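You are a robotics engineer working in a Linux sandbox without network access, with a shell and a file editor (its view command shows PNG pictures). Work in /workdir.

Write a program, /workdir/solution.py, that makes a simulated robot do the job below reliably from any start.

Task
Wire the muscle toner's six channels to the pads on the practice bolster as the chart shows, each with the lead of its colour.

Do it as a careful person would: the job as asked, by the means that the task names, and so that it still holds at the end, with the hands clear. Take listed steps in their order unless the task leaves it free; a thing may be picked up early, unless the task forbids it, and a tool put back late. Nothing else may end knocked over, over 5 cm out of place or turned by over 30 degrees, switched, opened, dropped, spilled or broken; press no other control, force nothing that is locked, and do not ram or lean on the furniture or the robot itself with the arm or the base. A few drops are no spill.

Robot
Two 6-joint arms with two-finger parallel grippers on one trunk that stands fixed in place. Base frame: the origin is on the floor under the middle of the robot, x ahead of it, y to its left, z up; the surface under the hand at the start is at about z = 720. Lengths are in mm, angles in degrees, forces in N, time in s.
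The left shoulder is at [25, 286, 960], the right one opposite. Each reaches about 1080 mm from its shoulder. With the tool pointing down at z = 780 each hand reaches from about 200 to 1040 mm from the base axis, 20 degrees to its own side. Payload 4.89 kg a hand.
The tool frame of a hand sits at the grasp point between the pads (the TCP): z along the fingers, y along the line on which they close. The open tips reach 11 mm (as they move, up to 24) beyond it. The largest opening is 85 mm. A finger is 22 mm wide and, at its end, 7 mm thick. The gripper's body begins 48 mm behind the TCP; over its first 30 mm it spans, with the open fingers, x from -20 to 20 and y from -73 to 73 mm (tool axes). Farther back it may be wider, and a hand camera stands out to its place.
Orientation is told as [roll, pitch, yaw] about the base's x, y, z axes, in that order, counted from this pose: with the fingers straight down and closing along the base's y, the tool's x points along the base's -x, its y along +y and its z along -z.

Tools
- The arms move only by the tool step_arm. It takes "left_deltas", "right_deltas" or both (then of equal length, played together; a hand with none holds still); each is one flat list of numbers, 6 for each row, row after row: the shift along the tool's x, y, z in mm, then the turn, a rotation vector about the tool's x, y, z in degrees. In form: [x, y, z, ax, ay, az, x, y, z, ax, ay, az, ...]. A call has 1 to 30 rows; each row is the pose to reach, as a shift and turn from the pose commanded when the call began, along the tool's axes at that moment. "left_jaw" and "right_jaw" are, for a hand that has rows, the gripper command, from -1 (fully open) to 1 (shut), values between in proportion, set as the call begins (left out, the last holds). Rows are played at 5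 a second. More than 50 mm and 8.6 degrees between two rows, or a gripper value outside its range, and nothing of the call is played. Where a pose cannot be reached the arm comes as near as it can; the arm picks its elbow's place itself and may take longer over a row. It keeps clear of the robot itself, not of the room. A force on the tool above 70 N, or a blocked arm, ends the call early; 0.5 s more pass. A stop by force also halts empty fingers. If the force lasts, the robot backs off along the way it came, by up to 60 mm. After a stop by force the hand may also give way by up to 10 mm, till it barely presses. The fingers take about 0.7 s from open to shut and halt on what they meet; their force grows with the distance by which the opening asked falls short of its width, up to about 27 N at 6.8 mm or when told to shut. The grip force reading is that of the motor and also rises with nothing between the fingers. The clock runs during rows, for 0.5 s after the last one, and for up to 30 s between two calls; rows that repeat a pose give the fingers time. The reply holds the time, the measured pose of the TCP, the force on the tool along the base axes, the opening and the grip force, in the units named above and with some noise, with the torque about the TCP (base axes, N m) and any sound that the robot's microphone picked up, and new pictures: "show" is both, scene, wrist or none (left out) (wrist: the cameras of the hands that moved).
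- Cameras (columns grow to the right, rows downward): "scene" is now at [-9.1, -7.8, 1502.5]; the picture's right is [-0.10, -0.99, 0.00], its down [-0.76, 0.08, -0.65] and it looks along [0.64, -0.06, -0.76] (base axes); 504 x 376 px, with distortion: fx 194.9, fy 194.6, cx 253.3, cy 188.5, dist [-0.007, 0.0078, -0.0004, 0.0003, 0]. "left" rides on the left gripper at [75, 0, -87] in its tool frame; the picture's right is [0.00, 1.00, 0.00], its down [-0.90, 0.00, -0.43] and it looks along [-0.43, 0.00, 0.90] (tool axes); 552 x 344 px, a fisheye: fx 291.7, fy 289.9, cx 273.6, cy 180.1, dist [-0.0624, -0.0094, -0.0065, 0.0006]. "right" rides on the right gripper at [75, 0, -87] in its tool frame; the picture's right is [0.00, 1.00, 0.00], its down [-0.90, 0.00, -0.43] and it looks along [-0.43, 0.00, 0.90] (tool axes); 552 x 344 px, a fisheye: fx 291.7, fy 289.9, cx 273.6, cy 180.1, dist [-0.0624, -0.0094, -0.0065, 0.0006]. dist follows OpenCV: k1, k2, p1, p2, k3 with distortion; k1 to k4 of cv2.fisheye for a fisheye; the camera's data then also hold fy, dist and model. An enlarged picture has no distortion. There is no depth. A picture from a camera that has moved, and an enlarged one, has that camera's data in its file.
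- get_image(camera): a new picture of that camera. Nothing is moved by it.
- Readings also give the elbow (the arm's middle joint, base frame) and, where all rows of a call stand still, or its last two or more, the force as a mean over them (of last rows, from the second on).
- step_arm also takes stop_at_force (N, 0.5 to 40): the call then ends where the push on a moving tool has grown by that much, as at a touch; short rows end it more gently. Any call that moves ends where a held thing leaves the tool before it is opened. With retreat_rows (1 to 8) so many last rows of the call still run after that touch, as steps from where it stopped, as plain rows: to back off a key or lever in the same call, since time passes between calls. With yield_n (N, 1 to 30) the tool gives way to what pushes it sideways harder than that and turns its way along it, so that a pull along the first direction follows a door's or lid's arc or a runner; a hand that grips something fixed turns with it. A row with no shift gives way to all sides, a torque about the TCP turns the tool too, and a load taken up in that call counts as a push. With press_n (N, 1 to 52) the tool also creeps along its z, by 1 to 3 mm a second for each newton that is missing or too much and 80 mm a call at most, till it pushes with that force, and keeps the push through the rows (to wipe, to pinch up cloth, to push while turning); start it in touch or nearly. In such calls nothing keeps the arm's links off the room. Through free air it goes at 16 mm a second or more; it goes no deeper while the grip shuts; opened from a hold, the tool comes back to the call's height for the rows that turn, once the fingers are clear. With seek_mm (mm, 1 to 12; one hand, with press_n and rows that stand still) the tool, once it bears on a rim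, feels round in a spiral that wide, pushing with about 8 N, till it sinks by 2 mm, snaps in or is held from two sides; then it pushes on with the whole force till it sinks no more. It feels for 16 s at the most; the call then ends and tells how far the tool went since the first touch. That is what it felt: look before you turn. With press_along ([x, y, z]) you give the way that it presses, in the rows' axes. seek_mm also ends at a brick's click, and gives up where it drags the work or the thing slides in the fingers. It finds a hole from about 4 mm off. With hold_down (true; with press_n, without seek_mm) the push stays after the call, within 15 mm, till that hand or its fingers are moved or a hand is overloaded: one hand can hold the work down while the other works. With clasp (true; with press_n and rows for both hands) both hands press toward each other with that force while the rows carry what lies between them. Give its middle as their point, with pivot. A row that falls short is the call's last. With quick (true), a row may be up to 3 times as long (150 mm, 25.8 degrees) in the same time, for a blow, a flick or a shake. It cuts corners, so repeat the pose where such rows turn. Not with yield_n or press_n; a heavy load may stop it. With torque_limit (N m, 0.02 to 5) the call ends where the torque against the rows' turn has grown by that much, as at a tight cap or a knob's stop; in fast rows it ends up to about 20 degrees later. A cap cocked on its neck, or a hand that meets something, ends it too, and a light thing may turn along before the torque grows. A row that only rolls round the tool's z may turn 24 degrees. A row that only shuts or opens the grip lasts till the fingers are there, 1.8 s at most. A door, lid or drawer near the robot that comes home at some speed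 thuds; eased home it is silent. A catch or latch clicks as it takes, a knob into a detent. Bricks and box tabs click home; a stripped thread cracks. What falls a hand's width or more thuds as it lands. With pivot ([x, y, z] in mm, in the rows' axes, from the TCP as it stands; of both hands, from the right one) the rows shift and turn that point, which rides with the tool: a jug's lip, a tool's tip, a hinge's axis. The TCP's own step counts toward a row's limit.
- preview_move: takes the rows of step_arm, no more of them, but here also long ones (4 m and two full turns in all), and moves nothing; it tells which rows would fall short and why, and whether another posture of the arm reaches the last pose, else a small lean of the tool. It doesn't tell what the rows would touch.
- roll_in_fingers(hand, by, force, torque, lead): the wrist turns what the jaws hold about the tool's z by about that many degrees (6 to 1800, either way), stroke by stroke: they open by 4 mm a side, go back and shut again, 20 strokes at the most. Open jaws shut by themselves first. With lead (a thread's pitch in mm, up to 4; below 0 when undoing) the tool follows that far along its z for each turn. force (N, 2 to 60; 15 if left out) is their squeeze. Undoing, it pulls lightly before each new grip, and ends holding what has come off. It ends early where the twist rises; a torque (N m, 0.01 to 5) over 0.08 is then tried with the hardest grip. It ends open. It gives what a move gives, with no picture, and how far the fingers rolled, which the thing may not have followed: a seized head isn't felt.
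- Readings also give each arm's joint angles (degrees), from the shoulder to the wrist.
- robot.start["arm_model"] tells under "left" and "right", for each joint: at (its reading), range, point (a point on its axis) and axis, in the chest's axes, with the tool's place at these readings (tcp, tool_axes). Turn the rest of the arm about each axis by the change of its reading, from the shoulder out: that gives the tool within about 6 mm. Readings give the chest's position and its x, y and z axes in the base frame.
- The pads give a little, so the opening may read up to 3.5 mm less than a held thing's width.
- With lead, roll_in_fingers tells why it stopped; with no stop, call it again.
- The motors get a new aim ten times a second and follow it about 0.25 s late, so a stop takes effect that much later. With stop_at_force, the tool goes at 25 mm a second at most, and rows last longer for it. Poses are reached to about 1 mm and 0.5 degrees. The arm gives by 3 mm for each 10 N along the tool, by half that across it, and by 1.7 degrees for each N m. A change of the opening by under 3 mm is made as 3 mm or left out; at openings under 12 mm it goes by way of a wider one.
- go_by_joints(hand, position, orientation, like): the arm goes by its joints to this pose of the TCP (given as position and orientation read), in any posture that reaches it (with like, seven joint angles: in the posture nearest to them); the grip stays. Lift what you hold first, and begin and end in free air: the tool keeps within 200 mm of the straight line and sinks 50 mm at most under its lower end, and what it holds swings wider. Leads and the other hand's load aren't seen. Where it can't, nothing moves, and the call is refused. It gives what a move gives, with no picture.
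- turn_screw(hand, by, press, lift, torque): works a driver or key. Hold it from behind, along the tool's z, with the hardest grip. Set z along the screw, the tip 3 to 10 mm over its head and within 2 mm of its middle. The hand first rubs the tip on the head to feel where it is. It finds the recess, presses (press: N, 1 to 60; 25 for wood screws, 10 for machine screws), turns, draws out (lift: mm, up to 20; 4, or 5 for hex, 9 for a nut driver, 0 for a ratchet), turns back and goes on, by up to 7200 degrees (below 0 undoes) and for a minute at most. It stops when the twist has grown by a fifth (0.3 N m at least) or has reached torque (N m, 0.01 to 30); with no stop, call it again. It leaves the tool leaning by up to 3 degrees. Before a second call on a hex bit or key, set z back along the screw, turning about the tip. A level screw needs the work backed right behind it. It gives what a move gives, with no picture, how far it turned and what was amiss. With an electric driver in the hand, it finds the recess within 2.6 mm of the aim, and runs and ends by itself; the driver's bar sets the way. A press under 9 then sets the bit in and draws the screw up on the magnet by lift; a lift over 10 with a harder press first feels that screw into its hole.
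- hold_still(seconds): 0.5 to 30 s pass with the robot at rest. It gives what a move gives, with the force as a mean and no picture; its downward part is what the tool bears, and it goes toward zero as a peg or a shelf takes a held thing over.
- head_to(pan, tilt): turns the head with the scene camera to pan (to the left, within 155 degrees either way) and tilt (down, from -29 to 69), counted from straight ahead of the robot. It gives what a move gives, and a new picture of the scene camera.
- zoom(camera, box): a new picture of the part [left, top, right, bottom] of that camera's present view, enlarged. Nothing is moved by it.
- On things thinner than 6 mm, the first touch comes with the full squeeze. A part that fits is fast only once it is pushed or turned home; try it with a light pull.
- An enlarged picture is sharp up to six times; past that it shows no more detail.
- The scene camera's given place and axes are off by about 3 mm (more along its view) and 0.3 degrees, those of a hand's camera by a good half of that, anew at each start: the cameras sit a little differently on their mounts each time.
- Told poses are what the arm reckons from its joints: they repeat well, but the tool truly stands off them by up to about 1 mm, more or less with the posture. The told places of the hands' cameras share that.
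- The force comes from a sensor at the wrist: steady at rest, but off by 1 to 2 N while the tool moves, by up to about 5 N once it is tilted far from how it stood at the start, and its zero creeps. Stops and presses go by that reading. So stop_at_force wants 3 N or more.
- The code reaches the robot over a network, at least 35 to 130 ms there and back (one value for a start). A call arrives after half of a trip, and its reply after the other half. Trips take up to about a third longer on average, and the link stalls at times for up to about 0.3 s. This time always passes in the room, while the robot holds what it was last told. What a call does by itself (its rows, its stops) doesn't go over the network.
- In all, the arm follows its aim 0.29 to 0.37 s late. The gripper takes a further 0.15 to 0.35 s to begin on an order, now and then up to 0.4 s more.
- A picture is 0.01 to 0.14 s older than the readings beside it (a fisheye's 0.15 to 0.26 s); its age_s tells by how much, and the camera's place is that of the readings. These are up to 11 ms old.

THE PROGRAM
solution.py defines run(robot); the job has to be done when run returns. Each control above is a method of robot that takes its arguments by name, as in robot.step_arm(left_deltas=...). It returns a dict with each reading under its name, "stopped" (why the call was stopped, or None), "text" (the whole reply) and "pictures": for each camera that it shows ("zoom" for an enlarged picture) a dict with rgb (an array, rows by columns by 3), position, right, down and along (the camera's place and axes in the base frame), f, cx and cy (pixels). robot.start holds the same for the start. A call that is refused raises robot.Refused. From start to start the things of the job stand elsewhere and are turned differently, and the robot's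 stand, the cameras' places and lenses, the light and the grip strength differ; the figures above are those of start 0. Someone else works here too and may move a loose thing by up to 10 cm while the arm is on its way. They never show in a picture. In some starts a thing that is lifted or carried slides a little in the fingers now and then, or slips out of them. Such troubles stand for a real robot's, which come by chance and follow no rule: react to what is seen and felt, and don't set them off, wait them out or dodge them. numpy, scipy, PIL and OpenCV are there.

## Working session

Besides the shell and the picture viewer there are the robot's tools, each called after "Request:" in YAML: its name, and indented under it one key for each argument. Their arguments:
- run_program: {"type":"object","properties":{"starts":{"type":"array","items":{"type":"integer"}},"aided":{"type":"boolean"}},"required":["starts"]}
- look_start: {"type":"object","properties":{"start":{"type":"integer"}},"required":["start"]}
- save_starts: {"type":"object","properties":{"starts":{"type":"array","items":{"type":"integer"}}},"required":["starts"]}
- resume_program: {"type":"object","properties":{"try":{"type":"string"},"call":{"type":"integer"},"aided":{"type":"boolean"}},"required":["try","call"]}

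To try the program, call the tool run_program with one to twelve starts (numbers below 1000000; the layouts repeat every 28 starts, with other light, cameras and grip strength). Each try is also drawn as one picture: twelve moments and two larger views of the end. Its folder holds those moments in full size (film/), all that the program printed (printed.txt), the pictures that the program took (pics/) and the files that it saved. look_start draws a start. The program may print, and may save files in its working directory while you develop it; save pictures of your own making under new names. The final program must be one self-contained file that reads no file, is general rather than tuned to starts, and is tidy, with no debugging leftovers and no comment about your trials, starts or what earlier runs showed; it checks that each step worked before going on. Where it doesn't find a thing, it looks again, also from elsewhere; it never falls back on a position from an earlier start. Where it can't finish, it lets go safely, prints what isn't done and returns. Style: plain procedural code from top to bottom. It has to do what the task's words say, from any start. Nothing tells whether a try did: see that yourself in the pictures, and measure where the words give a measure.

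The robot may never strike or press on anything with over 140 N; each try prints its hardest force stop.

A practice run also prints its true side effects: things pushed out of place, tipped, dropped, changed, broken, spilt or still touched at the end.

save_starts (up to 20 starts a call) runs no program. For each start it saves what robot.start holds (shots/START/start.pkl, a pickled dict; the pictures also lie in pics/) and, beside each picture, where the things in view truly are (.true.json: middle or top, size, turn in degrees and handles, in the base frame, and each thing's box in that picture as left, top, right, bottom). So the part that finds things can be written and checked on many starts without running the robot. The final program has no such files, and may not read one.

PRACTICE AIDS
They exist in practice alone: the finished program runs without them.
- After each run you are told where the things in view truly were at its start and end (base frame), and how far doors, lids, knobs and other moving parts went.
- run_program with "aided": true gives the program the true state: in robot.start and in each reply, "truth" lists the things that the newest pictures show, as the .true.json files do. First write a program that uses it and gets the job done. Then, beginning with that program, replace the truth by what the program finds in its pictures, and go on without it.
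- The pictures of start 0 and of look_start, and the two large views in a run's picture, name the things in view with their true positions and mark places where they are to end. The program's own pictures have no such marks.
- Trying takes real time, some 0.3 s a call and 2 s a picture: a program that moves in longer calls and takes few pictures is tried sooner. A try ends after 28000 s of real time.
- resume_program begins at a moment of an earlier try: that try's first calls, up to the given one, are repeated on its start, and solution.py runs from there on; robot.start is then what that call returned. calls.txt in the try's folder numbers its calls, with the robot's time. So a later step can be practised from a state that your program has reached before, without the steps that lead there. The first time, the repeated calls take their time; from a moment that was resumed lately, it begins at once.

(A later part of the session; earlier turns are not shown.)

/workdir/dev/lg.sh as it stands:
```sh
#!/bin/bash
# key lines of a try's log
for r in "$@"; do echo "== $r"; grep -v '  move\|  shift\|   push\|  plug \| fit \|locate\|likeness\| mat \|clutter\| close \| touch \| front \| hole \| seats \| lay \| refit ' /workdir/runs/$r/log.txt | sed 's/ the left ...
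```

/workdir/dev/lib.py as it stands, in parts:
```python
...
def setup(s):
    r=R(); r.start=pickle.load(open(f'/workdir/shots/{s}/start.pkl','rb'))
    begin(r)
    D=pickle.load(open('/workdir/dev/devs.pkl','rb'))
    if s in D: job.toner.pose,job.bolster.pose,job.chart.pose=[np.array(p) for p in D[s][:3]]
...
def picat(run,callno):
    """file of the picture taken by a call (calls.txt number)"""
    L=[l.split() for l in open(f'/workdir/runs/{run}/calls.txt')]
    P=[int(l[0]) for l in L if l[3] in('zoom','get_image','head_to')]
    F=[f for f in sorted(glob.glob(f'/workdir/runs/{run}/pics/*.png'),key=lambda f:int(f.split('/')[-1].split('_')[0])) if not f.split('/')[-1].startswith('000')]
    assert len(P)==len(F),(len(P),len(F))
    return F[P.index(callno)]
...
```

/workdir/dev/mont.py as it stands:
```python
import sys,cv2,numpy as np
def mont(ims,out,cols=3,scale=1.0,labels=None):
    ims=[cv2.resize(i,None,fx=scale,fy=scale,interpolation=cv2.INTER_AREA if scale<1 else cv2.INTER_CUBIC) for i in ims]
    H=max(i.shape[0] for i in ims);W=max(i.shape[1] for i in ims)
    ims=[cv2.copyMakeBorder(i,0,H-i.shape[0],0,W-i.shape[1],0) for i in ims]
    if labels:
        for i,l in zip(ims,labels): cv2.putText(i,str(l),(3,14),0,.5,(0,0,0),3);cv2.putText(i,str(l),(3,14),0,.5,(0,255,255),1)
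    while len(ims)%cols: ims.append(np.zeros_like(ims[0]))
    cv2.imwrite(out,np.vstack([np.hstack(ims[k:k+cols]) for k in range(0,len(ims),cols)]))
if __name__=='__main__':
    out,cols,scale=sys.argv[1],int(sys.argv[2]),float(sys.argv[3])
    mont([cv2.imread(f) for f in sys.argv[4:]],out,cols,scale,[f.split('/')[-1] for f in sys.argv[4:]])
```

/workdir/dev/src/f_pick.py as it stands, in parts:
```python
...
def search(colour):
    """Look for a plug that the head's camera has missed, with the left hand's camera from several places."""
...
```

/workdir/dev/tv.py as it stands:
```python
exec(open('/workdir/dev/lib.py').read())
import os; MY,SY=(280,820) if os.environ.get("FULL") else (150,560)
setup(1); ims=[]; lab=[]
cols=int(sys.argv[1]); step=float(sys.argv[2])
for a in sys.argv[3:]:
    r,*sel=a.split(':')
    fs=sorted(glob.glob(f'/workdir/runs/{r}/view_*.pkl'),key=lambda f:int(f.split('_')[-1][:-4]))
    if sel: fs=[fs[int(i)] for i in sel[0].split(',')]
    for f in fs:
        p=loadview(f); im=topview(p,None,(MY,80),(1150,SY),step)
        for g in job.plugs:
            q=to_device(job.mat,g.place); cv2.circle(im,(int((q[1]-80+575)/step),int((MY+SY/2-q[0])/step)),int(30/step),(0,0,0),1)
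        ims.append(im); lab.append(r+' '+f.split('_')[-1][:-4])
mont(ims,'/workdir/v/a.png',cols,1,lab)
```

```bash
cd /workdir; ls runs | tail -8; dev/lg.sh 051_start59 | grep -v 'GRIP\|START' | cut -c1-130; grep -B7 TROUBLE runs/051_start59/log.txt -h | cut -c1-260
```

```text
050_start32
051_start30
051_start39
051_start40
051_start41
051_start42
051_start43
051_start59
== 051_start59
21 PICK left green along -5.0 raised 0.7 width 12.4
22 PIN blue blue:2168 [398.3, 281.4, 6.0]
25 PIN at [44.5, -32.0, 0.0]
43 TAIL green [-89.0, 221.0, 94.0, 97.0, 9.0] 0.0
61 HOME toner 21.5 1.0 w 12.0 1,-1,-2/7.0 10,1,1/7.0 14,1,2/7.2 15,3,3/10.5
82 PICK left green along -5.0 raised 0.9 width 12.0
104 HOME bolster -69.0 1.0 w 12.0 1,0,1/6.7 7,-1,3/6.7 13,1,2/7.1 21,1,3/8.3 20,1,3/10.9
125 PICK right blue along -5.0 raised 0.6 width 12.4
148 PICK left blue along -5.0 raised 0.5 width 12.0
149 PIN orange orange:1532 [427.0, 204.4, 6.0]
151 TROUBLE work_on a hand was held up on its way
177 PICK right red along -11.0 raised 3.9 width 12.4
201 PICK left red along -5.0 raised 0.9 width 12.0
202 PIN orange purple:184 orange:15012 [334.6, 184.8, 6.0]
205 PIN at [5.5, -2.0, 0.0]
223 TAIL red [-105.0, 111.0, 82.0, 89.0, 8.0] 0.0
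238 HOME toner -107.5 1.0 w 12.0 2,-1,0/10.4
258 PICK left red along -5.0 raised 0.6 width 12.4
279 HOME bolster -23.0 1.0 w 12.0 2,0,1/8.2 8,-0,3/8.2 11,-0,2/9.7 12,1,2/11.8
300 PICK left orange along -5.0 raised 0.7 width 12.4
301 PIN purple purple:4176 [323.6, 159.2, 6.0]
302 TROUBLE work_on a hand was held up on its way
327 PICK left blue along 0.0 raised 0.6 width 6.5
328 DRAWOUT blue end 74.9 tether 397.64 hold [60.7, 345.7, 6.0] spot [-79.5, 229.4, 0.0]
349 PICK left blue along -5.0 raised 0.7 width 12.0
350 PIN purple purple:168 [340.3, 186.1, 6.0]
353 PIN at [-0.5, -0.5, 0.0]
371 TAIL blue [-108.0, 183.0, 76.0, 96.0, 8.0] 0.0
390 HOME toner -64.5 1.0 w 12.0 1,-0,2/7.3 12,3,2/7.3 17,3,2/7.4 23,4,2/7.4 21,2,-1/12.1
413 PICK left blue along 1.0 raised 4.5 width 12.0
421 TROUBLE work_on the blue plug is not seen in the fingers
446 PICK left blue along -5.0 raised 0.6 width 12.0
466 HOME bolster -115.0 1.0 w 12.0 1,0,0/8.8 11,2,2/8.8 9,-1,1/11.4
487 PICK left orange along -5.0 raised 0.5 width 12.0
488 PIN purple yellow:1524 purple:3512 [341.7, 192.8, 6.0]
491 PIN at [-2.0, -0.5, 0.0]
508 TAIL orange [-109.0, 283.0, 71.0, 157.0, 9.0] 0.0
527 HOME toner 107.5 1.0 w 12.0 1,-1,-1/7.6 10,1,3/7.7 13,2,2/7.9 13,1,2/10.4 16,1,2/12.4
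548 PICK left orange along -5.0 raised 0.6 width 12.0
573 HOME bolster 23.0 1.0 w 12.0 2,0,2/7.1 8,-1,3/7.2 13,1,3/7.2 20,2,3/8.4 20,-0,2/10.9 25,-1,2/11.5
595 PICK left purple along -5.0 raised 0.6 width 12.4
596 PIN yellow yellow:4800 None
609 TAIL purple [-81.0, 293.0, 99.0, 151.0, 9.0] 96.74
628 HOME toner 64.5 1.0 w 12.0 2,1,3/7.0 9,1,2/7.0 15,1,2/7.3 20,3,3/8.6 23,2,2/11.2
650 PICK left purple along -5.0 raised 0.6 width 12.0
674 HOME bolster 115.0 1.0 w 12.0 2,1,1/6.9 10,1,4/6.8 15,0,3/7.1 21,1,4/8.0 25,0,2/8.0 24,-0,1/11.2
697 PICK right yellow along -5.0 raised 0.7 width 12.0
721 PICK left yellow along -5.0 raised 0.7 width 12.0
722 PIN red None
735 TAIL yellow [-118.0, 205.0, 64.0, 113.0, 9.0] 0.0
755 HOME toner -21.5 1.0 w 12.0 0,-0,1/5.3 9,1,1/5.4 14,1,1/5.7 19,3,2/7.1 21,2,3/10.5
776 PICK left yellow along -5.0 raised 0.7 width 12.0
798 HOME bolster 69.0 1.0 w 12.0 2,0,2/7.8 9,-1,2/7.8 16,-1,1/8.3 18,0,4/10.2 23,-0,2/11.5
320#147   shift left [0.0, 0.0, 1.5] at [477.5, -308.1, 745.8] F [-0.5, -0.6, 0.6] w 15.6 
322#148   shift left [0.0, 0.0, 0.0] at [477.5, -308.1, 745.9] F [-0.7, -0.6, 0.7] w 12.0 
322#148 PICK left blue along -5.0 raised 0.5 width 12.0 offset [-4.9, -0.0, 19.4]
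324#149   move left [478.0, -308.0, 776.0] off [0.2, 0.0, 0.5] [-0.0, -0.0, 176.0] F [0.2, -0.4, -0.5] w 12.0 j7 -133.5 
324#149 PIN orange orange:1532 [427.0, 204.4, 6.0]
330#150   move right [883.0, -422.0, 858.0] off [-2.5, -0.3, 0.6] [15.0, 0.0, 44.0] F [0.0, -0.9, 0.2] w 20.8 j7 -56.9 
331#151   move right [883.0, -422.0, 808.0] off [-2.5, -0.6, 50.8] [15.0, 0.0, 44.0] F [-0.3, -0.8, 0.3] w 20.8 j7 -56.8 right hand out of reach, approached as far as the arm can: row 1 (row 1: the arm would meet the other arm; sho
331#151 TROUBLE work_on a hand was held up on its way
--
664#298   shift left [-0.0, -0.0, -12.3] at [556.8, -296.7, 744.7] F [0.0, -0.4, 1.2] w 15.6 stopped in row 4 (left hand): the force on the tool changed by as much as was asked; the commanded pose now li
665#299   shift left [0.0, 0.0, 1.5] at [557.0, -296.6, 745.8] F [0.3, -0.6, 0.4] w 15.6 
667#300   shift left [0.0, 0.0, 0.0] at [557.0, -296.6, 745.8] F [0.1, -0.6, 0.4] w 12.4 
667#300 PICK left orange along -5.0 raised 0.7 width 12.4 offset [-5.0, 0.0, 19.1]
669#301   move left [557.0, -297.0, 776.0] off [0.0, -0.1, 0.6] [0.0, 0.0, 152.0] F [-0.7, -0.3, -0.7] w 12.4 j7 -161.7 
669#301 PIN purple purple:4176 [323.6, 159.2, 6.0]
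673#302   move right [837.0, -307.0, 858.0] off [-225.5, -129.6, 63.6] [2.0, -7.0, -60.0] F [-0.2, 0.2, 0.0] w 20.8 j7 46.0 right hand out of reach, approached as far as the arm can: row 13 (row 13: the arm would meet the other arm; s
673#302 TROUBLE work_on a hand was held up on its way
--
923#414   move left [497.0, -43.0, 780.0] off [0.5, 0.0, -0.5] [0.0, -0.0, -128.0] F [-0.6, 0.1, -0.4] w 12.0 j7 -93.4 
928#415   move left [514.0, -32.0, 879.0] off [-0.1, 0.4, 0.2] [0.0, 0.0, -128.0] F [-0.3, -0.1, -0.5] w 12.0 j7 -95.4 
940#416   move left [738.0, 145.0, 887.0] off [-0.1, -0.9, 0.4] [0.0, 0.0, -47.0] F [-0.6, -0.5, -0.3] w 12.0 j7 -35.5 
941#417   move left [762.0, 119.0, 877.0] off [0.1, 0.4, -0.1] [0.0, -0.0, -47.0] F [-0.3, -0.9, -0.3] w 12.0 j7 -34.3 
941#418 refit bolster [707.9, 4.9, -47.0] by [-1.8, -0.8, 0.3] score 0.49 0.48
945#419   move left [752.0, 126.0, 798.0] off [0.0, 0.3, -0.8] [0.0, 0.0, -47.0] F [-0.1, 0.0, -0.1] w 12.0 j7 -34.1 
945#421 front -14.0 2.3 score 0.15
945#421 TROUBLE work_on the blue plug is not seen in the fingers
```

```bash
cd /workdir && python dev/tv.py 2 1.5 $(for s in 59 43 30 39 40 41 42; do echo 051_start$s:-1; done)
```

```text
(no output)
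```

View /workdir/v/a.png

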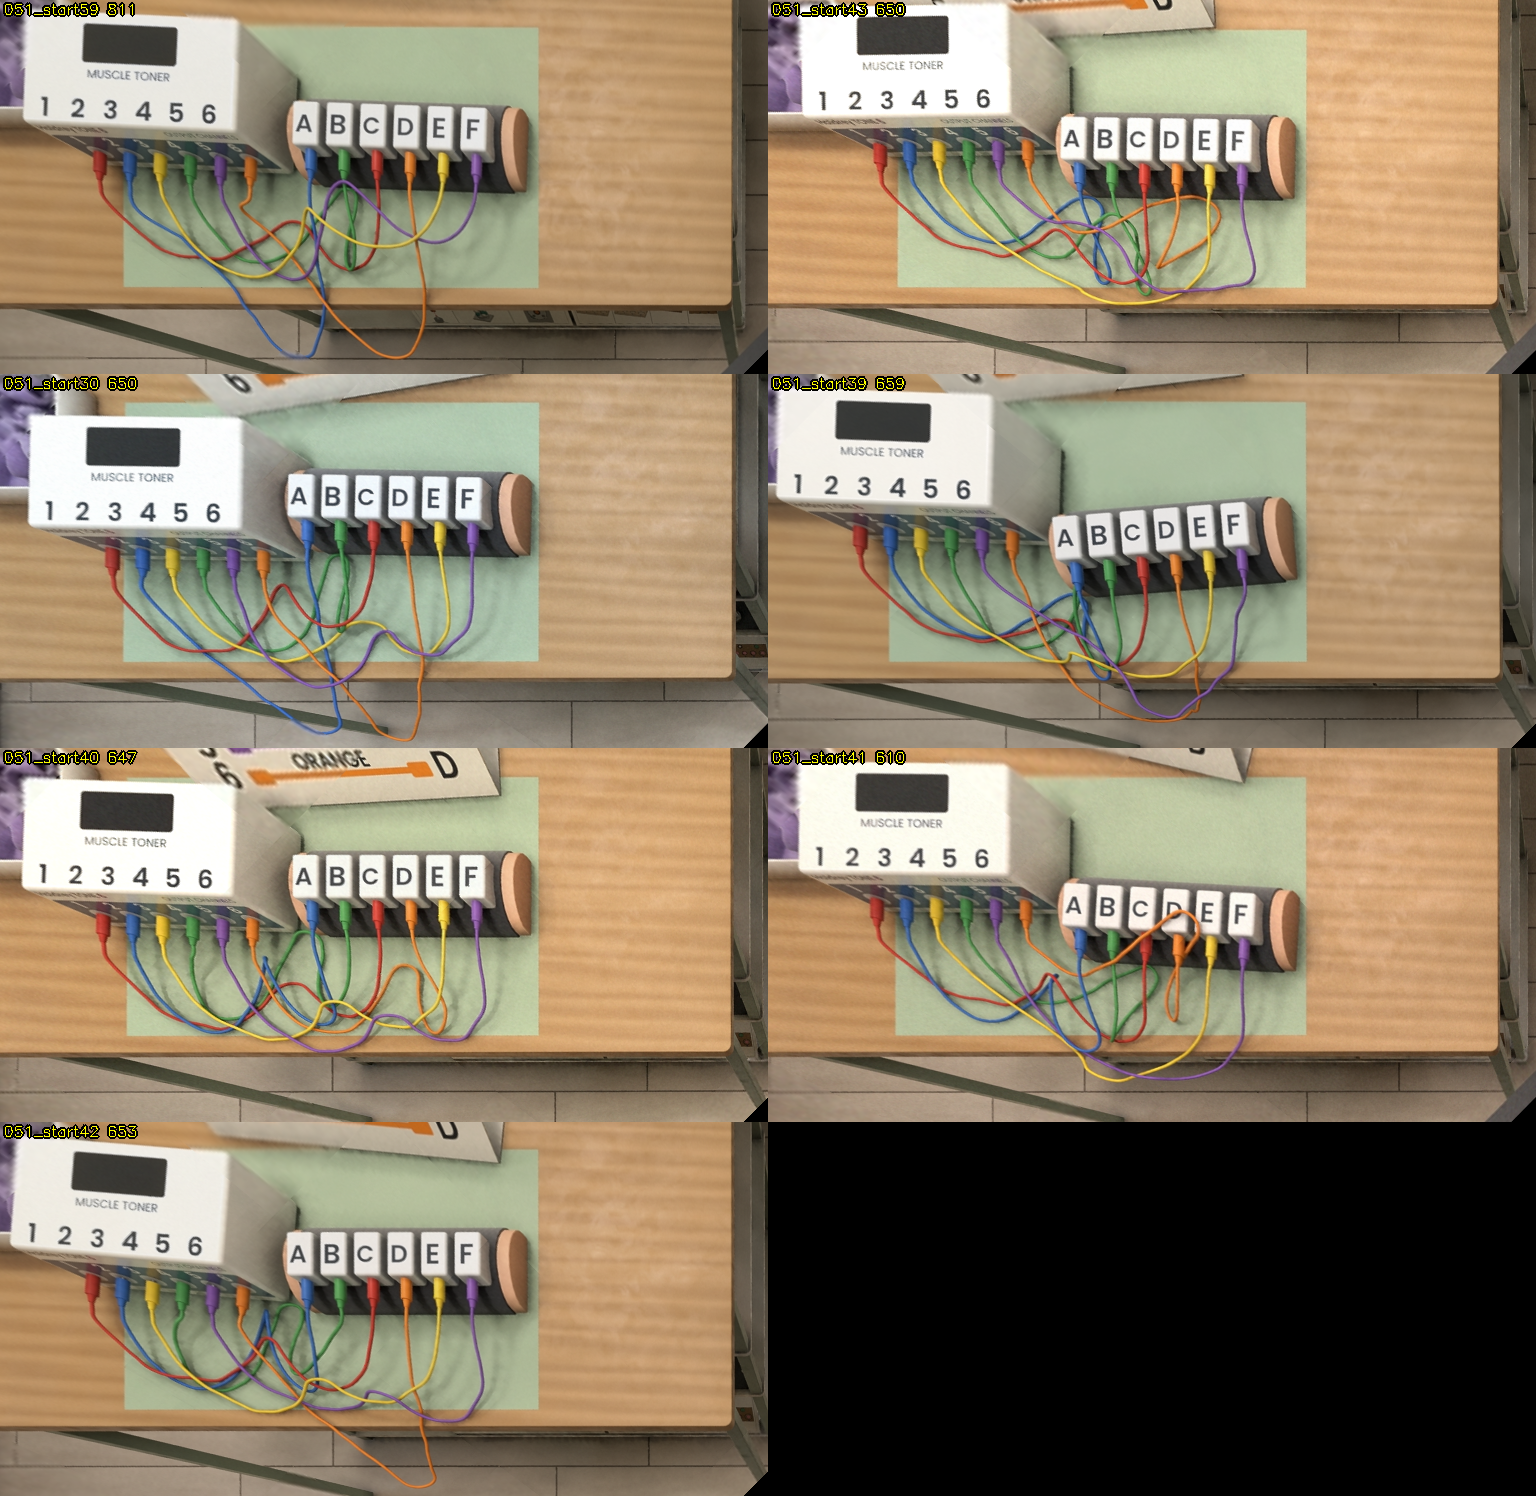

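```bash
cd /workdir && grep -n '#40[4-9] \|#41[0-4] ' runs/051_start59/log.txt | cut -c1-170 | grep -v ' plug '; cat > dev/x.py <<'E'
exec(open('/workdir/dev/lib.py').read())
setup(1)
L=[l.split() for l in open('/workdir/runs/051_start59/calls.txt')]
cs=[int(l[0]) for l in L if l[3] in('zoom','get_image') and 405<=int(l[0])<=421]
print(cs)
ims=[cv2.imread(picat('051_start59',c)) for c in cs]
ims=[cv2.resize(i,(int(i.shape[1]*480/i.shape[0]),480)) for i in ims]
mont(ims,'/workdir/v/a.png',2,1,cs)
E
python dev/x.py
```

```text
504:896#404 fit toner [949.1, 232.0, -47.6] by [7.5, 1.9, -0.8] score 0.46
505:896#404 fit bolster [709.6, 5.6, -47.3] by [0.0, 0.0, -0.2] score 0.62
506:896#404 fit chart [981.1, -132.6, -47.6] by [-0.6, 0.0, 0.2] score 0.43
507:896#404 seats [10.0, 10.0, 10.0, 10.0, 10.0]
515:910#405   move left [494.0, -51.0, 859.0] off [-1.1, 0.5, 3.4] [-0.0, -1.0, -128.0] F [-0.5, -0.4, -0.5] w 20.8 j7 -92.7 
516:912#406   move left [494.0, -51.0, 809.0] off [0.0, 0.3, -0.7] [-0.0, 0.0, -128.0] F [0.1, -0.1, -0.1] w 20.8 j7 -92.9 
517:912#407 close blue [496.9, -42.0, -128.0, 9.1]
518:912#407 clutter [10.6, 10.6, 10.6, 10.3, 8.1]
519:913#408   move left [496.0, -43.0, 764.0] off [-0.1, -0.4, 0.2] [-0.0, 0.0, -128.0] F [-1.1, -0.5, 0.5] w 20.8 j7 -93.2 
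520:915#409   move left [496.0, -43.0, 750.0] off [0.3, 0.1, 0.8] [0.0, -0.0, -128.0] F [-0.5, 0.9, 2.3] w 20.8 j7 -93.3 
521:916#410   shift left [0.0, 0.0, 0.0] at [496.5, -42.8, 749.8] F [-0.4, -0.5, 0.5] w 15.6 
522:918#411   shift left [-0.0, -0.0, -11.8] at [496.7, -43.3, 748.5] F [-0.9, -0.1, 2.2] w 15.6 stopped in row 4 (left hand): the force on the tool changed by as much as
523:919#412   shift left [0.0, 0.0, 1.5] at [496.6, -43.0, 749.7] F [-0.6, -0.8, 0.1] w 15.6 
524:921#413   shift left [0.0, 0.0, 0.0] at [496.6, -43.0, 749.8] F [-0.4, -0.9, -0.4] w 12.0 
525:921#413 PICK left blue along 1.0 raised 4.5 width 12.0 offset [1.1, -0.0, 21.3]
526:923#414   move left [497.0, -43.0, 780.0] off [0.5, 0.0, -0.5] [0.0, -0.0, -128.0] F [-0.6, 0.1, -0.4] w 12.0 j7 -93.4 
[407, 418, 420, 421]
```

View /workdir/v/a.png

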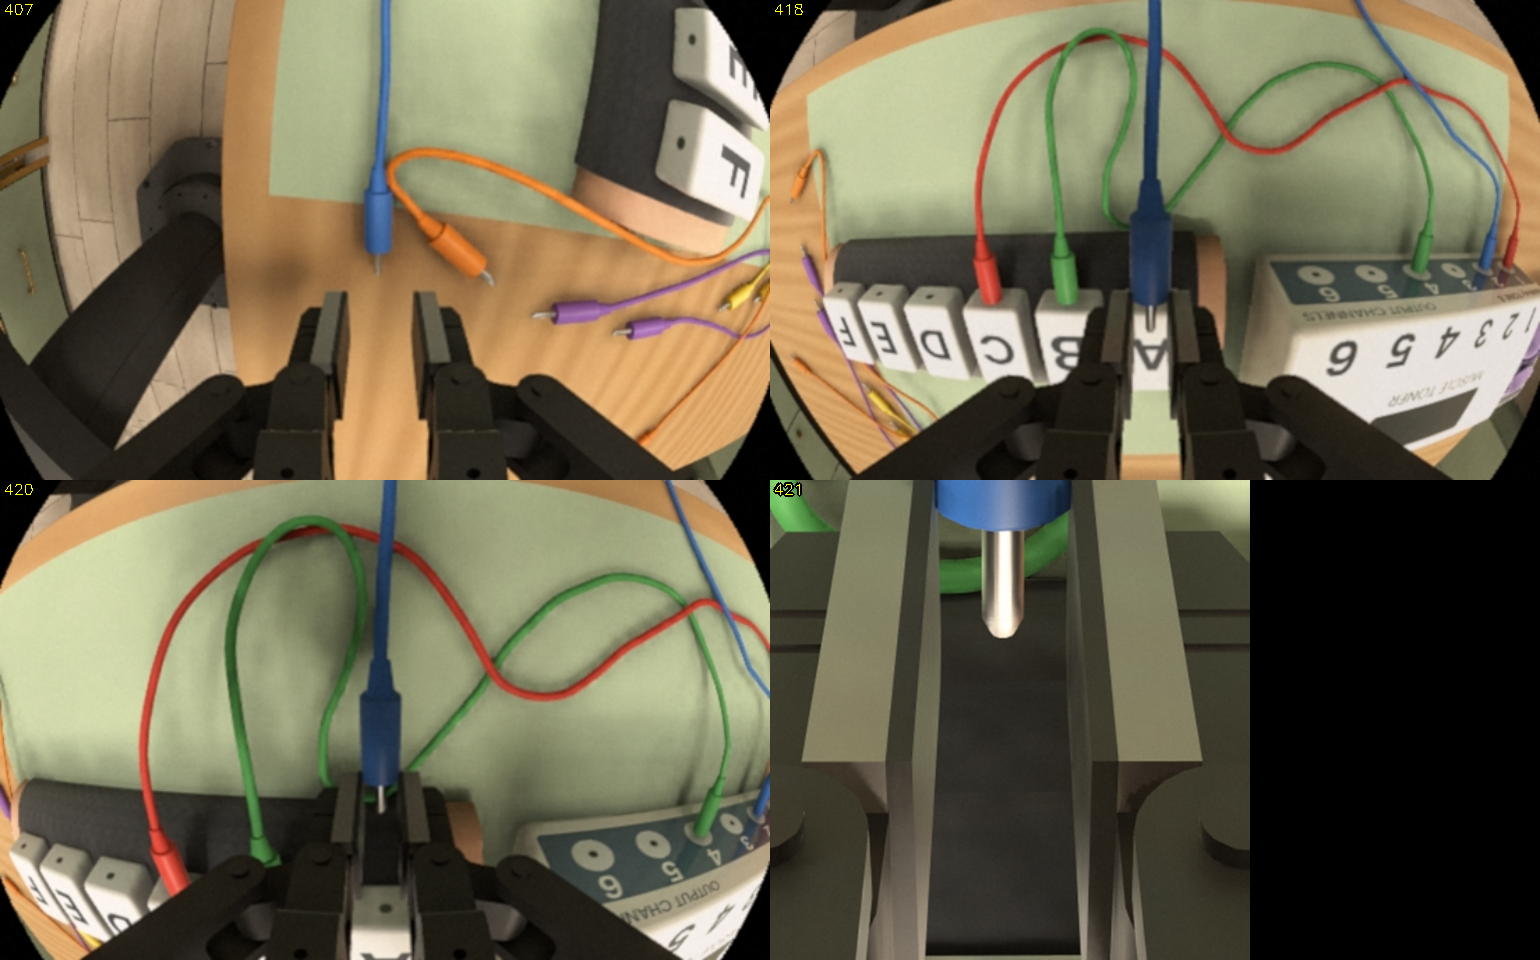

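```bash
cd /workdir && grep -l 'slipped' runs/*/printed.txt | tr '\n' ' '; echo; cat > dev/stats.py <<'E'
import re,glob,sys,numpy as np
R=[r for p in sys.argv[1:] for r in sorted(glob.glob(f'/workdir/runs/{p}_start*'))]
for r in R:
    L=open(r+'/log.txt').read().splitlines()
    o=[r[-11:]]
    for d in ('toner','bolster','chart'):
        F=[(np.array(eval(m.group(1))),float(m.group(2))) for m in (re.search(r' fit %s (\[.*?\]) by .* score (\S+)'%d,l) for l in L) if m]
        P=np.array([f[0] for f in F]); o.append('%s %3.0fmm %4.1f° s%.2f'%(d[0],np.linalg.norm(P[-1,:2]-P[0,:2]),P[-1,2]-P[0,2],min(f[1] for f in F)))
    for d in ('toner','bolster'):
        o.append('re%s %.2f'%(d[0],min(float(m.group(1)) for m in (re.search(r' refit %s .* score (\S+)'%d,l) for l in L) if m)))
    o.append('loc '+' '.join(l.split()[-1] for l in L if ' locate ' in l))
    o.append('mat '+re.search(r'\] (\S+) ',[l for l in L if ' mat ' in l][0]).group(1))
    lk=[eval(x) for x in re.findall(r'\[.*?\]',[l for l in L if 'likeness' in l][0])]; o.append('lk %.1f %.1f'%(min(lk[0]),min(lk[1])))
    o.append('seat %.1f'%min(min(eval(l.split('seats')[1])+[10]) for l in L if ' seats ' in l))
    o.append('front %.2f'%min(float(l.split()[-1]) for l in L if ' front ' in l))
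    o.append('hole %.2f'%min(float(l.split()[-1]) for l in L if ' hole ' in l and 'contrast' in l))
    o.append('ST%d HM%d TAP%d AG%d TL%d'%tuple(sum(k in l for l in L) for k in (' START ',' HOME ',' TAP ',' AGAIN ',' TAIL ')))
    print(' | '.join(o))
E
python dev/stats.py 048 049 051
```

```text
runs/029_start9/printed.txt 
048_start28 | t   2mm -0.6° s0.41 | b   1mm  0.1° s0.61 | c   0mm  0.0° s0.49 | ret 0.28 | reb 0.41 | loc 0.48 0.64 0.62 | mat 0.3 | lk 9.2 10.0 | seat 10.0 | front 0.47 | hole 0.39 | ST12 HM12 TAP0 AG0 TL6
048_start35 | t  13mm -0.7° s0.40 | b   0mm  0.0° s0.58 | c   0mm  0.1° s0.49 | ret 0.39 | reb 0.48 | loc 0.46 0.63 0.64 | mat 0.27 | lk 9.2 10.0 | seat 7.0 | front 0.46 | hole 0.40 | ST12 HM16 TAP1 AG0 TL6
048_start38 | t   1mm -0.2° s0.50 | b   4mm -0.4° s0.62 | c   0mm  0.0° s0.55 | ret 0.36 | reb 0.43 | loc 0.56 0.66 0.68 | mat 0.31 | lk 9.1 10.0 | seat 9.1 | front 0.45 | hole 0.40 | ST12 HM13 TAP0 AG0 TL6
048_start44 | t   1mm -0.3° s0.42 | b   0mm -0.2° s0.57 | c   0mm  0.0° s0.38 | ret 0.40 | reb 0.49 | loc 0.48 0.6 0.57 | mat 0.3 | lk 9.3 10.0 | seat 3.9 | front 0.47 | hole 0.09 | ST13 HM13 TAP0 AG0 TL6
048_start45 | t   0mm  0.0° s0.47 | b   1mm -0.4° s0.57 | c   0mm  0.0° s0.40 | ret 0.38 | reb 0.40 | loc 0.53 0.63 0.64 | mat 0.27 | lk 9.2 10.0 | seat 3.4 | front 0.39 | hole 0.29 | ST12 HM14 TAP0 AG0 TL6
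048_start47 | t   1mm -0.1° s0.41 | b   1mm -0.2° s0.61 | c   0mm  0.0° s0.48 | ret 0.35 | reb 0.46 | loc 0.46 0.64 0.63 | mat 0.3 | lk 9.3 10.0 | seat 10.0 | front 0.50 | hole 0.29 | ST12 HM13 TAP0 AG0 TL6
049_start29 | t   0mm  0.0° s0.50 | b   1mm -0.4° s0.58 | c   0mm  0.0° s0.54 | ret 0.39 | reb 0.45 | loc 0.57 0.65 0.66 | mat 0.3 | lk 9.2 10.0 | seat 9.8 | front 0.39 | hole 0.41 | ST12 HM12 TAP0 AG0 TL6
049_start31 | t   5mm -1.5° s0.45 | b   1mm -0.4° s0.62 | c  25mm  5.7° s0.42 | ret 0.29 | reb 0.41 | loc 0.54 0.66 0.61 | mat 0.28 | lk 9.2 10.0 | seat 10.0 | front 0.45 | hole 0.33 | ST12 HM15 TAP0 AG0 TL6
049_start32 | t   2mm -0.5° s0.45 | b   1mm  0.0° s0.60 | c   0mm  0.0° s0.38 | ret 0.40 | reb 0.50 | loc 0.53 0.64 0.58 | mat 0.28 | lk 9.3 7.8 | seat 10.0 | front 0.41 | hole 0.36 | ST12 HM12 TAP0 AG0 TL6
049_start33 | t   1mm -0.2° s0.34 | b   0mm  0.1° s0.57 | c   0mm  0.0° s0.39 | ret 0.28 | reb 0.36 | loc 0.4 0.62 0.65 | mat 0.27 | lk 9.2 10.0 | seat 9.3 | front 0.35 | hole 0.18 | ST12 HM14 TAP0 AG0 TL6
049_start34 | t   3mm -0.7° s0.38 | b   1mm  0.0° s0.57 | c   0mm  0.0° s0.44 | ret 0.38 | reb 0.47 | loc 0.45 0.61 0.69 | mat 0.29 | lk 9.1 10.0 | seat 10.0 | front 0.44 | hole 0.40 | ST12 HM14 TAP0 AG0 TL6
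049_start36 | t   2mm -0.7° s0.44 | b   0mm  0.0° s0.57 | c   0mm  0.0° s0.40 | ret 0.29 | reb 0.41 | loc 0.5 0.63 0.62 | mat 0.29 | lk 9.1 10.0 | seat 9.8 | front 0.44 | hole 0.40 | ST12 HM13 TAP0 AG0 TL6
049_start37 | t   1mm -0.3° s0.44 | b   1mm -0.4° s0.61 | c   0mm  0.0° s0.40 | ret 0.38 | reb 0.46 | loc 0.52 0.65 0.62 | mat 0.28 | lk 9.0 10.0 | seat 10.0 | front 0.40 | hole 0.35 | ST13 HM12 TAP0 AG0 TL6
051_start30 | t   1mm -0.4° s0.41 | b   1mm -0.1° s0.60 | c   0mm  0.0° s0.49 | ret 0.40 | reb 0.50 | loc 0.46 0.63 0.64 | mat 0.29 | lk 9.3 10.0 | seat 10.0 | front 0.44 | hole 0.39 | ST12 HM13 TAP0 AG0 TL6
051_start39 | t   6mm -1.9° s0.40 | b   1mm -0.1° s0.61 | c   0mm  0.0° s0.44 | ret 0.17 | reb 0.48 | loc 0.49 0.64 0.58 | mat 0.27 | lk 9.3 10.0 | seat 7.7 | front 0.47 | hole 0.29 | ST12 HM14 TAP0 AG0 TL6
051_start40 | t   4mm -1.1° s0.45 | b   0mm  0.0° s0.62 | c  13mm  3.0° s0.50 | ret 0.38 | reb 0.48 | loc 0.52 0.65 0.63 | mat 0.28 | lk 9.1 10.0 | seat 9.3 | front 0.43 | hole 0.33 | ST12 HM14 TAP0 AG0 TL6
051_start41 | t   2mm -0.5° s0.45 | b   1mm  0.2° s0.56 | c   3mm  0.7° s0.40 | ret 0.36 | reb 0.42 | loc 0.54 0.62 0.65 | mat 0.29 | lk 9.2 10.0 | seat 7.5 | front 0.43 | hole 0.38 | ST12 HM12 TAP0 AG0 TL6
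051_start42 | t  10mm -3.1° s0.39 | b   0mm -0.1° s0.60 | c  16mm  3.7° s0.43 | ret 0.34 | reb 0.47 | loc 0.5 0.64 0.61 | mat 0.26 | lk 9.3 10.0 | seat 10.0 | front 0.41 | hole 0.38 | ST13 HM15 TAP0 AG0 TL6
051_start43 | t   2mm -0.6° s0.47 | b   2mm -0.4° s0.58 | c   0mm  0.0° s0.41 | ret 0.42 | reb 0.49 | loc 0.52 0.64 0.58 | mat 0.29 | lk 9.3 7.5 | seat 6.3 | front 0.44 | hole 0.39 | ST12 HM14 TAP0 AG0 TL6
051_start59 | t   2mm -0.5° s0.44 | b   1mm  0.0° s0.61 | c   0mm  0.0° s0.43 | ret 0.36 | reb 0.48 | loc 0.51 0.66 0.6 | mat 0.28 | lk 9.2 10.0 | seat 10.0 | front 0.15 | hole 0.34 | ST12 HM12 TAP0 AG0 TL6
```

```bash
cd /workdir && for r in 049_start31 051_start40 051_start42 051_start41; do echo == $r; grep ' fit chart\|PICK\|PIN\|DRAWOUT' runs/$r/log.txt | sed 's/ offset.*//; s/ score.*//' | grep -v 'by \[-\?0\.[0-9], -\?0\.[0-9], -\?0\.[0-3]\]' | cut -c1-120 | grep -B4 'fit chart'; done; grep -B8 -A6 'score 0.17' runs/051_start39/log.txt | cut -c1-170
```

```text
== 049_start31
6#12 fit chart [981.9, -137.3, -47.4] by [1.2, 0.3, -0.2]
--
1176#551 DRAWOUT red end 122.56 tether 326.15 hold [82.7, 293.5, 6.0] spot [-80.5, 229.8, 0.0]
1226#572 PICK left red along -5.0 raised -0.6 width 12.0
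1228#573 PIN purple yellow:252 purple:4048 [352.6, 191.3, 6.0]
1236#576 PIN at [-11.5, 8.0, 0.0]
1369#639 fit chart [981.9, -138.9, -47.1] by [0.0, -1.6, 0.3]
1390#648 PICK left red along -5.0 raised -0.6 width 12.0
1466#693 PICK left purple along -5.0 raised -0.6 width 12.0
1467#694 PIN yellow yellow:6340 [379.1, 161.6, 6.0]
1475#697 PIN at [-4.0, 3.5, 0.0]
1607#759 fit chart [994.7, -158.6, -41.7] by [13.1, -19.7, 5.4]
== 051_start40
44#21 PICK left green along -5.0 raised 0.9 width 12.5
46#22 PIN blue red:56 blue:3300 orange:2612 [368.2, 313.7, 6.0]
54#25 PIN at [5.5, -0.5, 0.0]
166#75 fit chart [937.5, 44.6, -42.1] by [6.6, -10.9, 2.8]
== 051_start42
53#24 PICK left green along -5.0 raised 0.7 width 12.4
55#25 PIN blue blue:1752 [444.4, 365.4, 6.0]
63#28 PIN at [5.5, 4.0, 0.0]
216#89 fit chart [975.9, 15.6, -51.0] by [5.0, -13.4, 3.3]
--
542#241 PIN at [-9.5, -0.5, 0.0]
702#312 PICK left red along -5.0 raised 0.9 width 12.0
780#356 PICK left orange along -5.0 raised 0.8 width 12.4
782#357 PIN red None
898#411 fit chart [976.5, 13.8, -50.7] by [0.6, -1.9, 0.3]
== 051_start41
493#226 PIN at [4.0, 1.0, 0.0]
634#284 PICK left orange along -5.0 raised 0.5 width 12.5
717#328 PICK left blue along -5.0 raised 0.4 width 12.5
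719#329 PIN red None
826#375 fit chart [980.8, -24.3, -58.4] by [0.3, -2.8, 0.6]
573#251   move left [658.0, -202.0, 1191.0] off [-1.4, 1.2, -0.6] [6.0, 19.0, 153.0] F [0.1, 0.1, -0.7] w 12.2 j7 -171.5 
583#253   move left [644.0, -197.0, 1403.0] off [-0.1, 0.0, 0.8] [-50.0, -0.0, 43.0] F [-0.3, -1.4, -1.2] w 12.2 j7 82.2 
583#253 lay red spot [-71.8, 239.0, 0.0]
594#254   move left [545.0, 41.0, 1390.0] off [-1.1, -0.9, -1.3] [-10.0, -1.0, 44.0] F [0.1, -0.2, -0.8] w 12.2 j7 68.4 
599#255   move left [554.0, 47.0, 1359.0] off [0.6, -0.1, 0.5] [-5.0, -1.0, 44.0] F [0.2, 0.1, 0.1] w 12.2 j7 67.8 
602#256   move left [658.0, 142.0, 1301.0] off [-0.9, 0.7, -0.2] [0.0, 0.0, 44.0] F [0.0, 0.7, -0.8] w 12.2 j7 56.8 
608#257   move left [1010.0, 477.0, 865.0] off [0.5, -0.5, 0.3] [-10.0, -12.0, 44.0] F [-0.4, 0.0, -0.5] w 12.2 j7 31.7 
611#258   move left [968.0, 392.0, 852.0] off [0.2, -0.5, -0.5] [40.0, 0.0, -46.0] F [-0.2, -0.7, -1.8] w 12.2 j7 -53.7 
611#259 refit toner [982.2, 335.2, -49.6] by [-17.0, -11.2, -3.1] score 0.17 0.39
614#260   move left [949.0, 385.0, 854.0] off [-0.4, 0.4, 0.4] [30.0, 0.0, -46.0] F [-0.1, -0.5, -1.1] w 12.2 j7 -51.6 
614#261 refit toner [978.4, 337.8, -46.4] by [0.8, 0.0, -0.0] score 0.45 0.44
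620#262   move left [1018.0, 437.0, 809.0] off [0.3, -0.0, -0.2] [30.0, 0.0, -46.0] F [-0.8, -0.3, -1.5] w 12.2 j7 -54.8 
620#264 TAIL red [-59.0, 99.0, 101.0, 43.0, 8.0] 127.29
623#265   move left [949.0, 385.0, 854.0] off [-0.0, -0.3, -0.0] [30.0, 0.0, -46.0] F [-0.1, -0.2, -1.8] w 12.2 j7 -51.6 
623#266 refit toner [978.7, 338.0, -46.4] by [0.2, 0.2, -0.1] score 0.44 0.44
```

```bash
cd /workdir && grep ' fit toner\|refit toner\|DRAW' runs/051_start39/log.txt | cut -c1-120; sed -n '/#21 PICK/,/#48 /p' runs/051_start40/log.txt | cut -c1-150; sed -n '/#693 PICK/,/#720 /p' runs/049_start31/log.txt | cut -c1-150
```

```text
22#8 refit toner [977.6, 338.3, -47.0] by [-17.0, -8.8, -2.0] score 0.18 0.45
25#10 refit toner [974.1, 339.1, -45.0] by [0.8, 0.5, -0.1] score 0.47 0.47
25#10 DRAW 0.0 4.0
29#17 fit toner [994.4, 347.2, -45.0] by [20.3, 8.1, 0.0] score 0.46
132#45 refit toner [977.4, 339.5, -46.0] by [-17.0, -7.8, -1.0] score 0.23 0.47
134#47 refit toner [973.9, 338.7, -44.9] by [0.5, 0.5, -0.2] score 0.47 0.47
143#52 refit toner [973.9, 338.4, -44.9] by [0.0, -0.2, 0.0] score 0.47 0.47
214#94 fit toner [998.0, 346.6, -46.1] by [24.1, 8.1, -1.2] score 0.44
300#138 fit toner [998.0, 346.6, -46.1] by [0.0, 0.0, 0.0] score 0.44
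380#158 refit toner [981.0, 339.3, -46.4] by [-17.0, -7.2, -0.2] score 0.24 0.43
382#160 refit toner [978.2, 338.6, -46.3] by [0.2, 0.5, -0.1] score 0.44 0.44
390#165 refit toner [978.0, 338.4, -46.1] by [-0.2, -0.2, 0.2] score 0.44 0.44
438#197 fit toner [998.9, 346.5, -46.5] by [20.9, 8.1, -0.4] score 0.43
527#239 fit toner [999.2, 346.5, -46.5] by [0.3, 0.0, 0.0] score 0.43
611#259 refit toner [982.2, 335.2, -49.6] by [-17.0, -11.2, -3.1] score 0.17 0.39
614#261 refit toner [978.4, 337.8, -46.4] by [0.8, 0.0, -0.0] score 0.45 0.44
623#266 refit toner [978.7, 338.0, -46.4] by [0.2, 0.2, -0.1] score 0.44 0.44
670#296 fit toner [1000.2, 346.4, -46.8] by [21.6, 8.4, -0.3] score 0.42
749#339 fit toner [999.9, 346.1, -46.8] by [-0.3, -0.3, -0.1] score 0.42
846#366 refit toner [982.9, 339.6, -46.6] by [-17.0, -6.5, 0.2] score 0.31 0.41
849#368 refit toner [981.1, 338.9, -46.8] by [0.5, 0.0, 0.0] score 0.41 0.4
856#373 refit toner [981.1, 338.4, -46.7] by [0.0, -0.5, 0.1] score 0.4 0.4
910#405 fit toner [1000.1, 346.2, -46.8] by [19.1, 7.8, -0.2] score 0.41
1004#451 fit toner [1000.1, 346.2, -46.8] by [0.0, 0.0, 0.1] score 0.41
1086#470 refit toner [983.1, 338.5, -47.8] by [-17.0, -7.8, -1.0] score 0.24 0.44
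1089#472 refit toner [980.1, 337.3, -46.7] by [0.2, -0.5, -0.0] score 0.42 0.42
1096#477 refit toner [980.1, 337.6, -46.7] by [0.0, 0.2, 0.0] score 0.43 0.43
1147#506 fit toner [1000.7, 346.3, -46.9] by [20.6, 8.8, -0.2] score 0.4
1239#561 fit toner [1001.0, 346.3, -47.0] by [0.3, 0.0, -0.1] score 0.41
1318#580 refit toner [984.0, 339.3, -46.9] by [-17.0, -7.0, 0.1] score 0.25 0.4
1320#582 refit toner [981.2, 338.4, -47.0] by [0.2, 0.2, -0.2] score 0.4 0.4
1328#587 refit toner [981.0, 338.7, -46.9] by [-0.2, 0.2, 0.2] score 0.4 0.4
1373#617 fit toner [1000.7, 346.2, -46.9] by [19.7, 7.5, 0.0] score 0.4
1451#659 fit toner [1000.7, 346.2, -46.9] by [0.0, 0.0, -0.1] score 0.4
44#21 PICK left green along -5.0 raised 0.9 width 12.5 offset [-4.8, -0.0, 19.1]
46#22   move left [516.0, -72.0, 776.0] off [0.0, 0.3, 0.5] [0.0, 0.0, 156.0] F [0.1, 0.3, 0.0] w 12.5 j7 -168.5 
46#22 PIN blue red:56 blue:3300 orange:2612 [368.2, 313.7, 6.0]
52#23   move right [800.0, -349.0, 859.0] off [0.1, -0.2, -1.2] [-0.0, 0.0, 45.0] F [-0.2, -0.1, 0.4] w 21.6 j7 -49.7 
54#24   move right [800.0, -349.0, 809.0] off [0.0, -0.4, 0.4] [-0.0, 0.0, 45.0] F [0.4, 0.1, 0.4] w 21.6 j7 -49.7 
54#25 PIN at [5.5, -0.5, 0.0]
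56#26   move right [777.0, -378.0, 762.0] off [-0.3, 0.1, 0.3] [0.0, -0.0, 45.0] F [-0.1, -0.2, 0.7] w 0.0 j7 -52.2 
57#27   shift right [-0.0, -0.0, -28.0] at [777.3, -377.8, 750.4] F [0.4, -0.4, 3.1] w 0.0 stopped in row 6 (right hand): the force on the tool change
57#27 touch [0.0, 0.2, 3.4]
60#28   shift right [0.0, 0.0, 0.0] at [776.8, -377.7, 747.8] F [-3.2, -0.2, 11.9] w 0.0 
64#29   move left [516.0, -71.0, 859.0] off [-0.1, 0.6, -0.7] [0.0, 0.0, 156.0] F [-0.4, 0.4, -0.2] w 12.5 j7 -168.5 
77#30   move left [516.0, -71.0, 1189.0] off [0.5, -0.5, 0.5] [0.0, -0.0, 156.0] F [-0.5, 0.3, -1.0] w 12.0 j7 -168.6 
88#32   move left [503.0, -68.0, 1408.0] off [0.3, -0.7, -0.1] [-20.0, 0.0, 44.0] F [-0.3, 1.1, -2.4] w 12.0 j7 79.0 
88#32 lay green spot [-71.4, 369.1, 0.0]
91#33   move left [453.0, -67.0, 1389.0] off [-0.2, 0.8, 0.7] [-10.0, 1.0, 44.0] F [0.3, 0.5, -1.6] w 12.0 j7 82.1 
92#34   shift right [-0.1, -0.6, 100.0] at [777.2, -377.9, 842.8] F [-0.4, -0.1, 0.1] w 0.0 
98#35   move right [400.0, -560.0, 980.0] off [-0.9, 1.0, 0.0] [0.0, 0.0, -160.0] F [-0.1, 0.0, 0.3] w 0.0 j7 116.3 
103#36   move left [461.0, -61.0, 1357.0] off [-0.5, 0.3, 0.5] [-5.0, 0.0, 44.0] F [0.0, 0.2, -0.6] w 12.0 j7 81.0 
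106#37   move left [558.0, 40.0, 1299.0] off [0.6, -0.3, 0.0] [0.0, -0.0, 44.0] F [-0.8, 0.0, 0.0] w 12.0 j7 69.0 
111#38   move left [884.0, 387.0, 865.0] off [-0.6, -1.3, -1.8] [-0.0, 0.0, 44.0] F [-0.8, -0.2, 0.0] w 12.0 j7 36.8 
115#39   move left [908.0, 369.0, 855.0] off [0.0, 0.3, 0.1] [0.0, 0.0, -46.0] F [-0.7, 0.0, 0.2] w 12.0 j7 -51.7 
115#40 refit toner [960.7, 345.7, -45.9] by [-0.2, 1.0, 0.2] score 0.43 0.43
120#41   move left [915.0, 362.0, 810.0] off [-0.2, 0.3, 0.0] [-0.0, 0.0, -46.0] F [-1.0, 0.6, 0.9] w 12.0 j7 -51.3 
120#43 TAIL green [-121.0, 171.0, 71.0, 106.0, 9.0] 0.0
122#44   move left [908.0, 369.0, 855.0] off [-0.4, -0.0, -0.1] [0.0, 0.0, -46.0] F [-0.5, 0.1, -0.4] w 12.0 j7 -51.7 
122#45 refit toner [960.7, 345.2, -45.9] by [0.0, -0.5, 0.0] score 0.43 0.42
124#46   move left [923.0, 385.0, 810.0] off [-0.2, -0.8, 0.2] [0.0, -0.0, -46.0] F [-0.8, -0.4, 0.1] w 12.0 j7 -52.7 
124#48 front 1.6 -1.7 score 0.48
1466#693 PICK left purple along -5.0 raised -0.6 width 12.0 offset [-5.0, -0.0, 18.9]
1467#694   move left [590.0, -217.0, 774.0] off [0.1, -0.2, 0.9] [-0.0, 0.0, 148.0] F [-0.4, 0.0, -0.2] w 12.0 j7 -170.9 
1467#694 PIN yellow yellow:6340 [379.1, 161.6, 6.0]
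1474#695   move right [877.0, -358.0, 859.0] off [-0.6, 0.5, 0.1] [-0.0, 0.0, 45.0] F [1.0, -0.4, -0.8] w 20.7 j7 -49.8 
1475#696   move right [877.0, -358.0, 809.0] off [0.5, -0.0, 0.7] [-0.0, -0.0, 45.0] F [0.5, 0.3, 1.7] w 20.7 j7 -50.0 
1475#697 PIN at [-4.0, 3.5, 0.0]
1477#698   move right [845.0, -383.0, 762.0] off [0.0, 0.2, -0.5] [0.0, -0.0, 45.0] F [1.7, -0.5, 0.1] w 0.0 j7 -52.0 
1479#699   shift right [-0.0, -0.0, -28.0] at [845.2, -383.0, 747.5] F [0.8, 0.1, 1.8] w 0.0 stopped in row 5 (right hand): the force on the tool chan
1479#699 touch [0.3, 0.2, 0.5]
1481#700   shift right [0.0, 0.0, 0.0] at [845.2, -382.9, 746.8] F [-1.8, 0.3, 12.1] w 0.0 
1485#701   move left [590.0, -217.0, 859.0] off [0.4, 0.8, -0.0] [-0.0, 0.0, 148.0] F [-0.9, -0.2, 0.1] w 12.0 j7 -171.0 
1499#702   move left [587.0, -213.0, 1189.0] off [0.4, 0.4, -0.3] [5.0, 14.0, 149.0] F [-1.5, 0.4, -1.2] w 12.0 j7 -171.6 
1509#704   move left [574.0, -209.0, 1405.0] off [-0.1, -1.2, 0.3] [-40.0, 1.0, 41.0] F [-2.9, 1.1, -1.3] w 12.0 j7 83.1 
1509#704 lay purple spot [-72.5, 370.2, 0.0]
1517#705   move left [418.0, -159.0, 1388.0] off [-0.2, 0.2, -0.0] [-19.0, 3.0, 42.0] F [-1.3, 0.3, -0.2] w 12.0 j7 88.2 
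1518#706   shift right [0.2, -0.0, 100.0] at [844.6, -383.4, 840.3] F [1.5, -0.1, 0.0] w 0.0 
1524#707   move right [400.0, -560.0, 980.0] off [0.6, 0.6, 1.2] [-0.0, 0.0, -160.0] F [1.7, -0.4, -0.5] w 0.0 j7 116.6 
1529#708   move left [426.0, -153.0, 1356.0] off [-0.3, -0.1, 0.2] [-15.0, 2.0, 41.0] F [-1.7, 0.2, 0.3] w 12.0 j7 86.7 
1533#709   move left [528.0, -59.0, 1299.0] off [-1.1, 0.2, -0.6] [-5.0, -0.0, 42.0] F [-1.0, 0.0, 0.0] w 12.0 j7 75.6 
1538#710   move left [843.0, 243.0, 865.0] off [-1.1, -0.6, -1.3] [0.0, 0.0, 42.0] F [-0.6, -0.6, 0.8] w 12.0 j7 44.9 
1541#711   move left [866.0, 224.0, 855.0] off [-0.3, -0.2, 0.3] [0.0, 0.0, -48.0] F [-1.2, -0.1, 0.2] w 12.0 j7 -43.6 
1541#712 refit toner [943.3, 231.2, -48.2] by [-7.2, 4.2, 0.2] score 0.33 0.33
1546#713   move left [866.0, 221.0, 810.0] off [0.1, 0.3, -0.5] [0.0, 0.0, -48.0] F [-0.4, -0.3, 1.1] w 12.0 j7 -43.9 
1546#715 TAIL purple [-53.0, 290.0, 127.0, 138.0, 9.0] 18.56
1548#716   move left [859.0, 228.0, 855.0] off [-0.0, -0.0, 0.3] [-0.0, -0.0, -48.0] F [-0.7, -0.3, 0.0] w 12.0 j7 -44.0 
1548#717 refit toner [942.8, 230.9, -47.9] by [-0.5, -0.2, 0.3] score 0.34 0.34
1550#718   move left [874.0, 243.0, 810.0] off [-0.3, 0.2, 0.3] [0.0, -0.0, -48.0] F [-0.7, -0.3, 0.7] w 12.0 j7 -44.9 
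1550#720 front 2.4 -2.3 score 0.72
```

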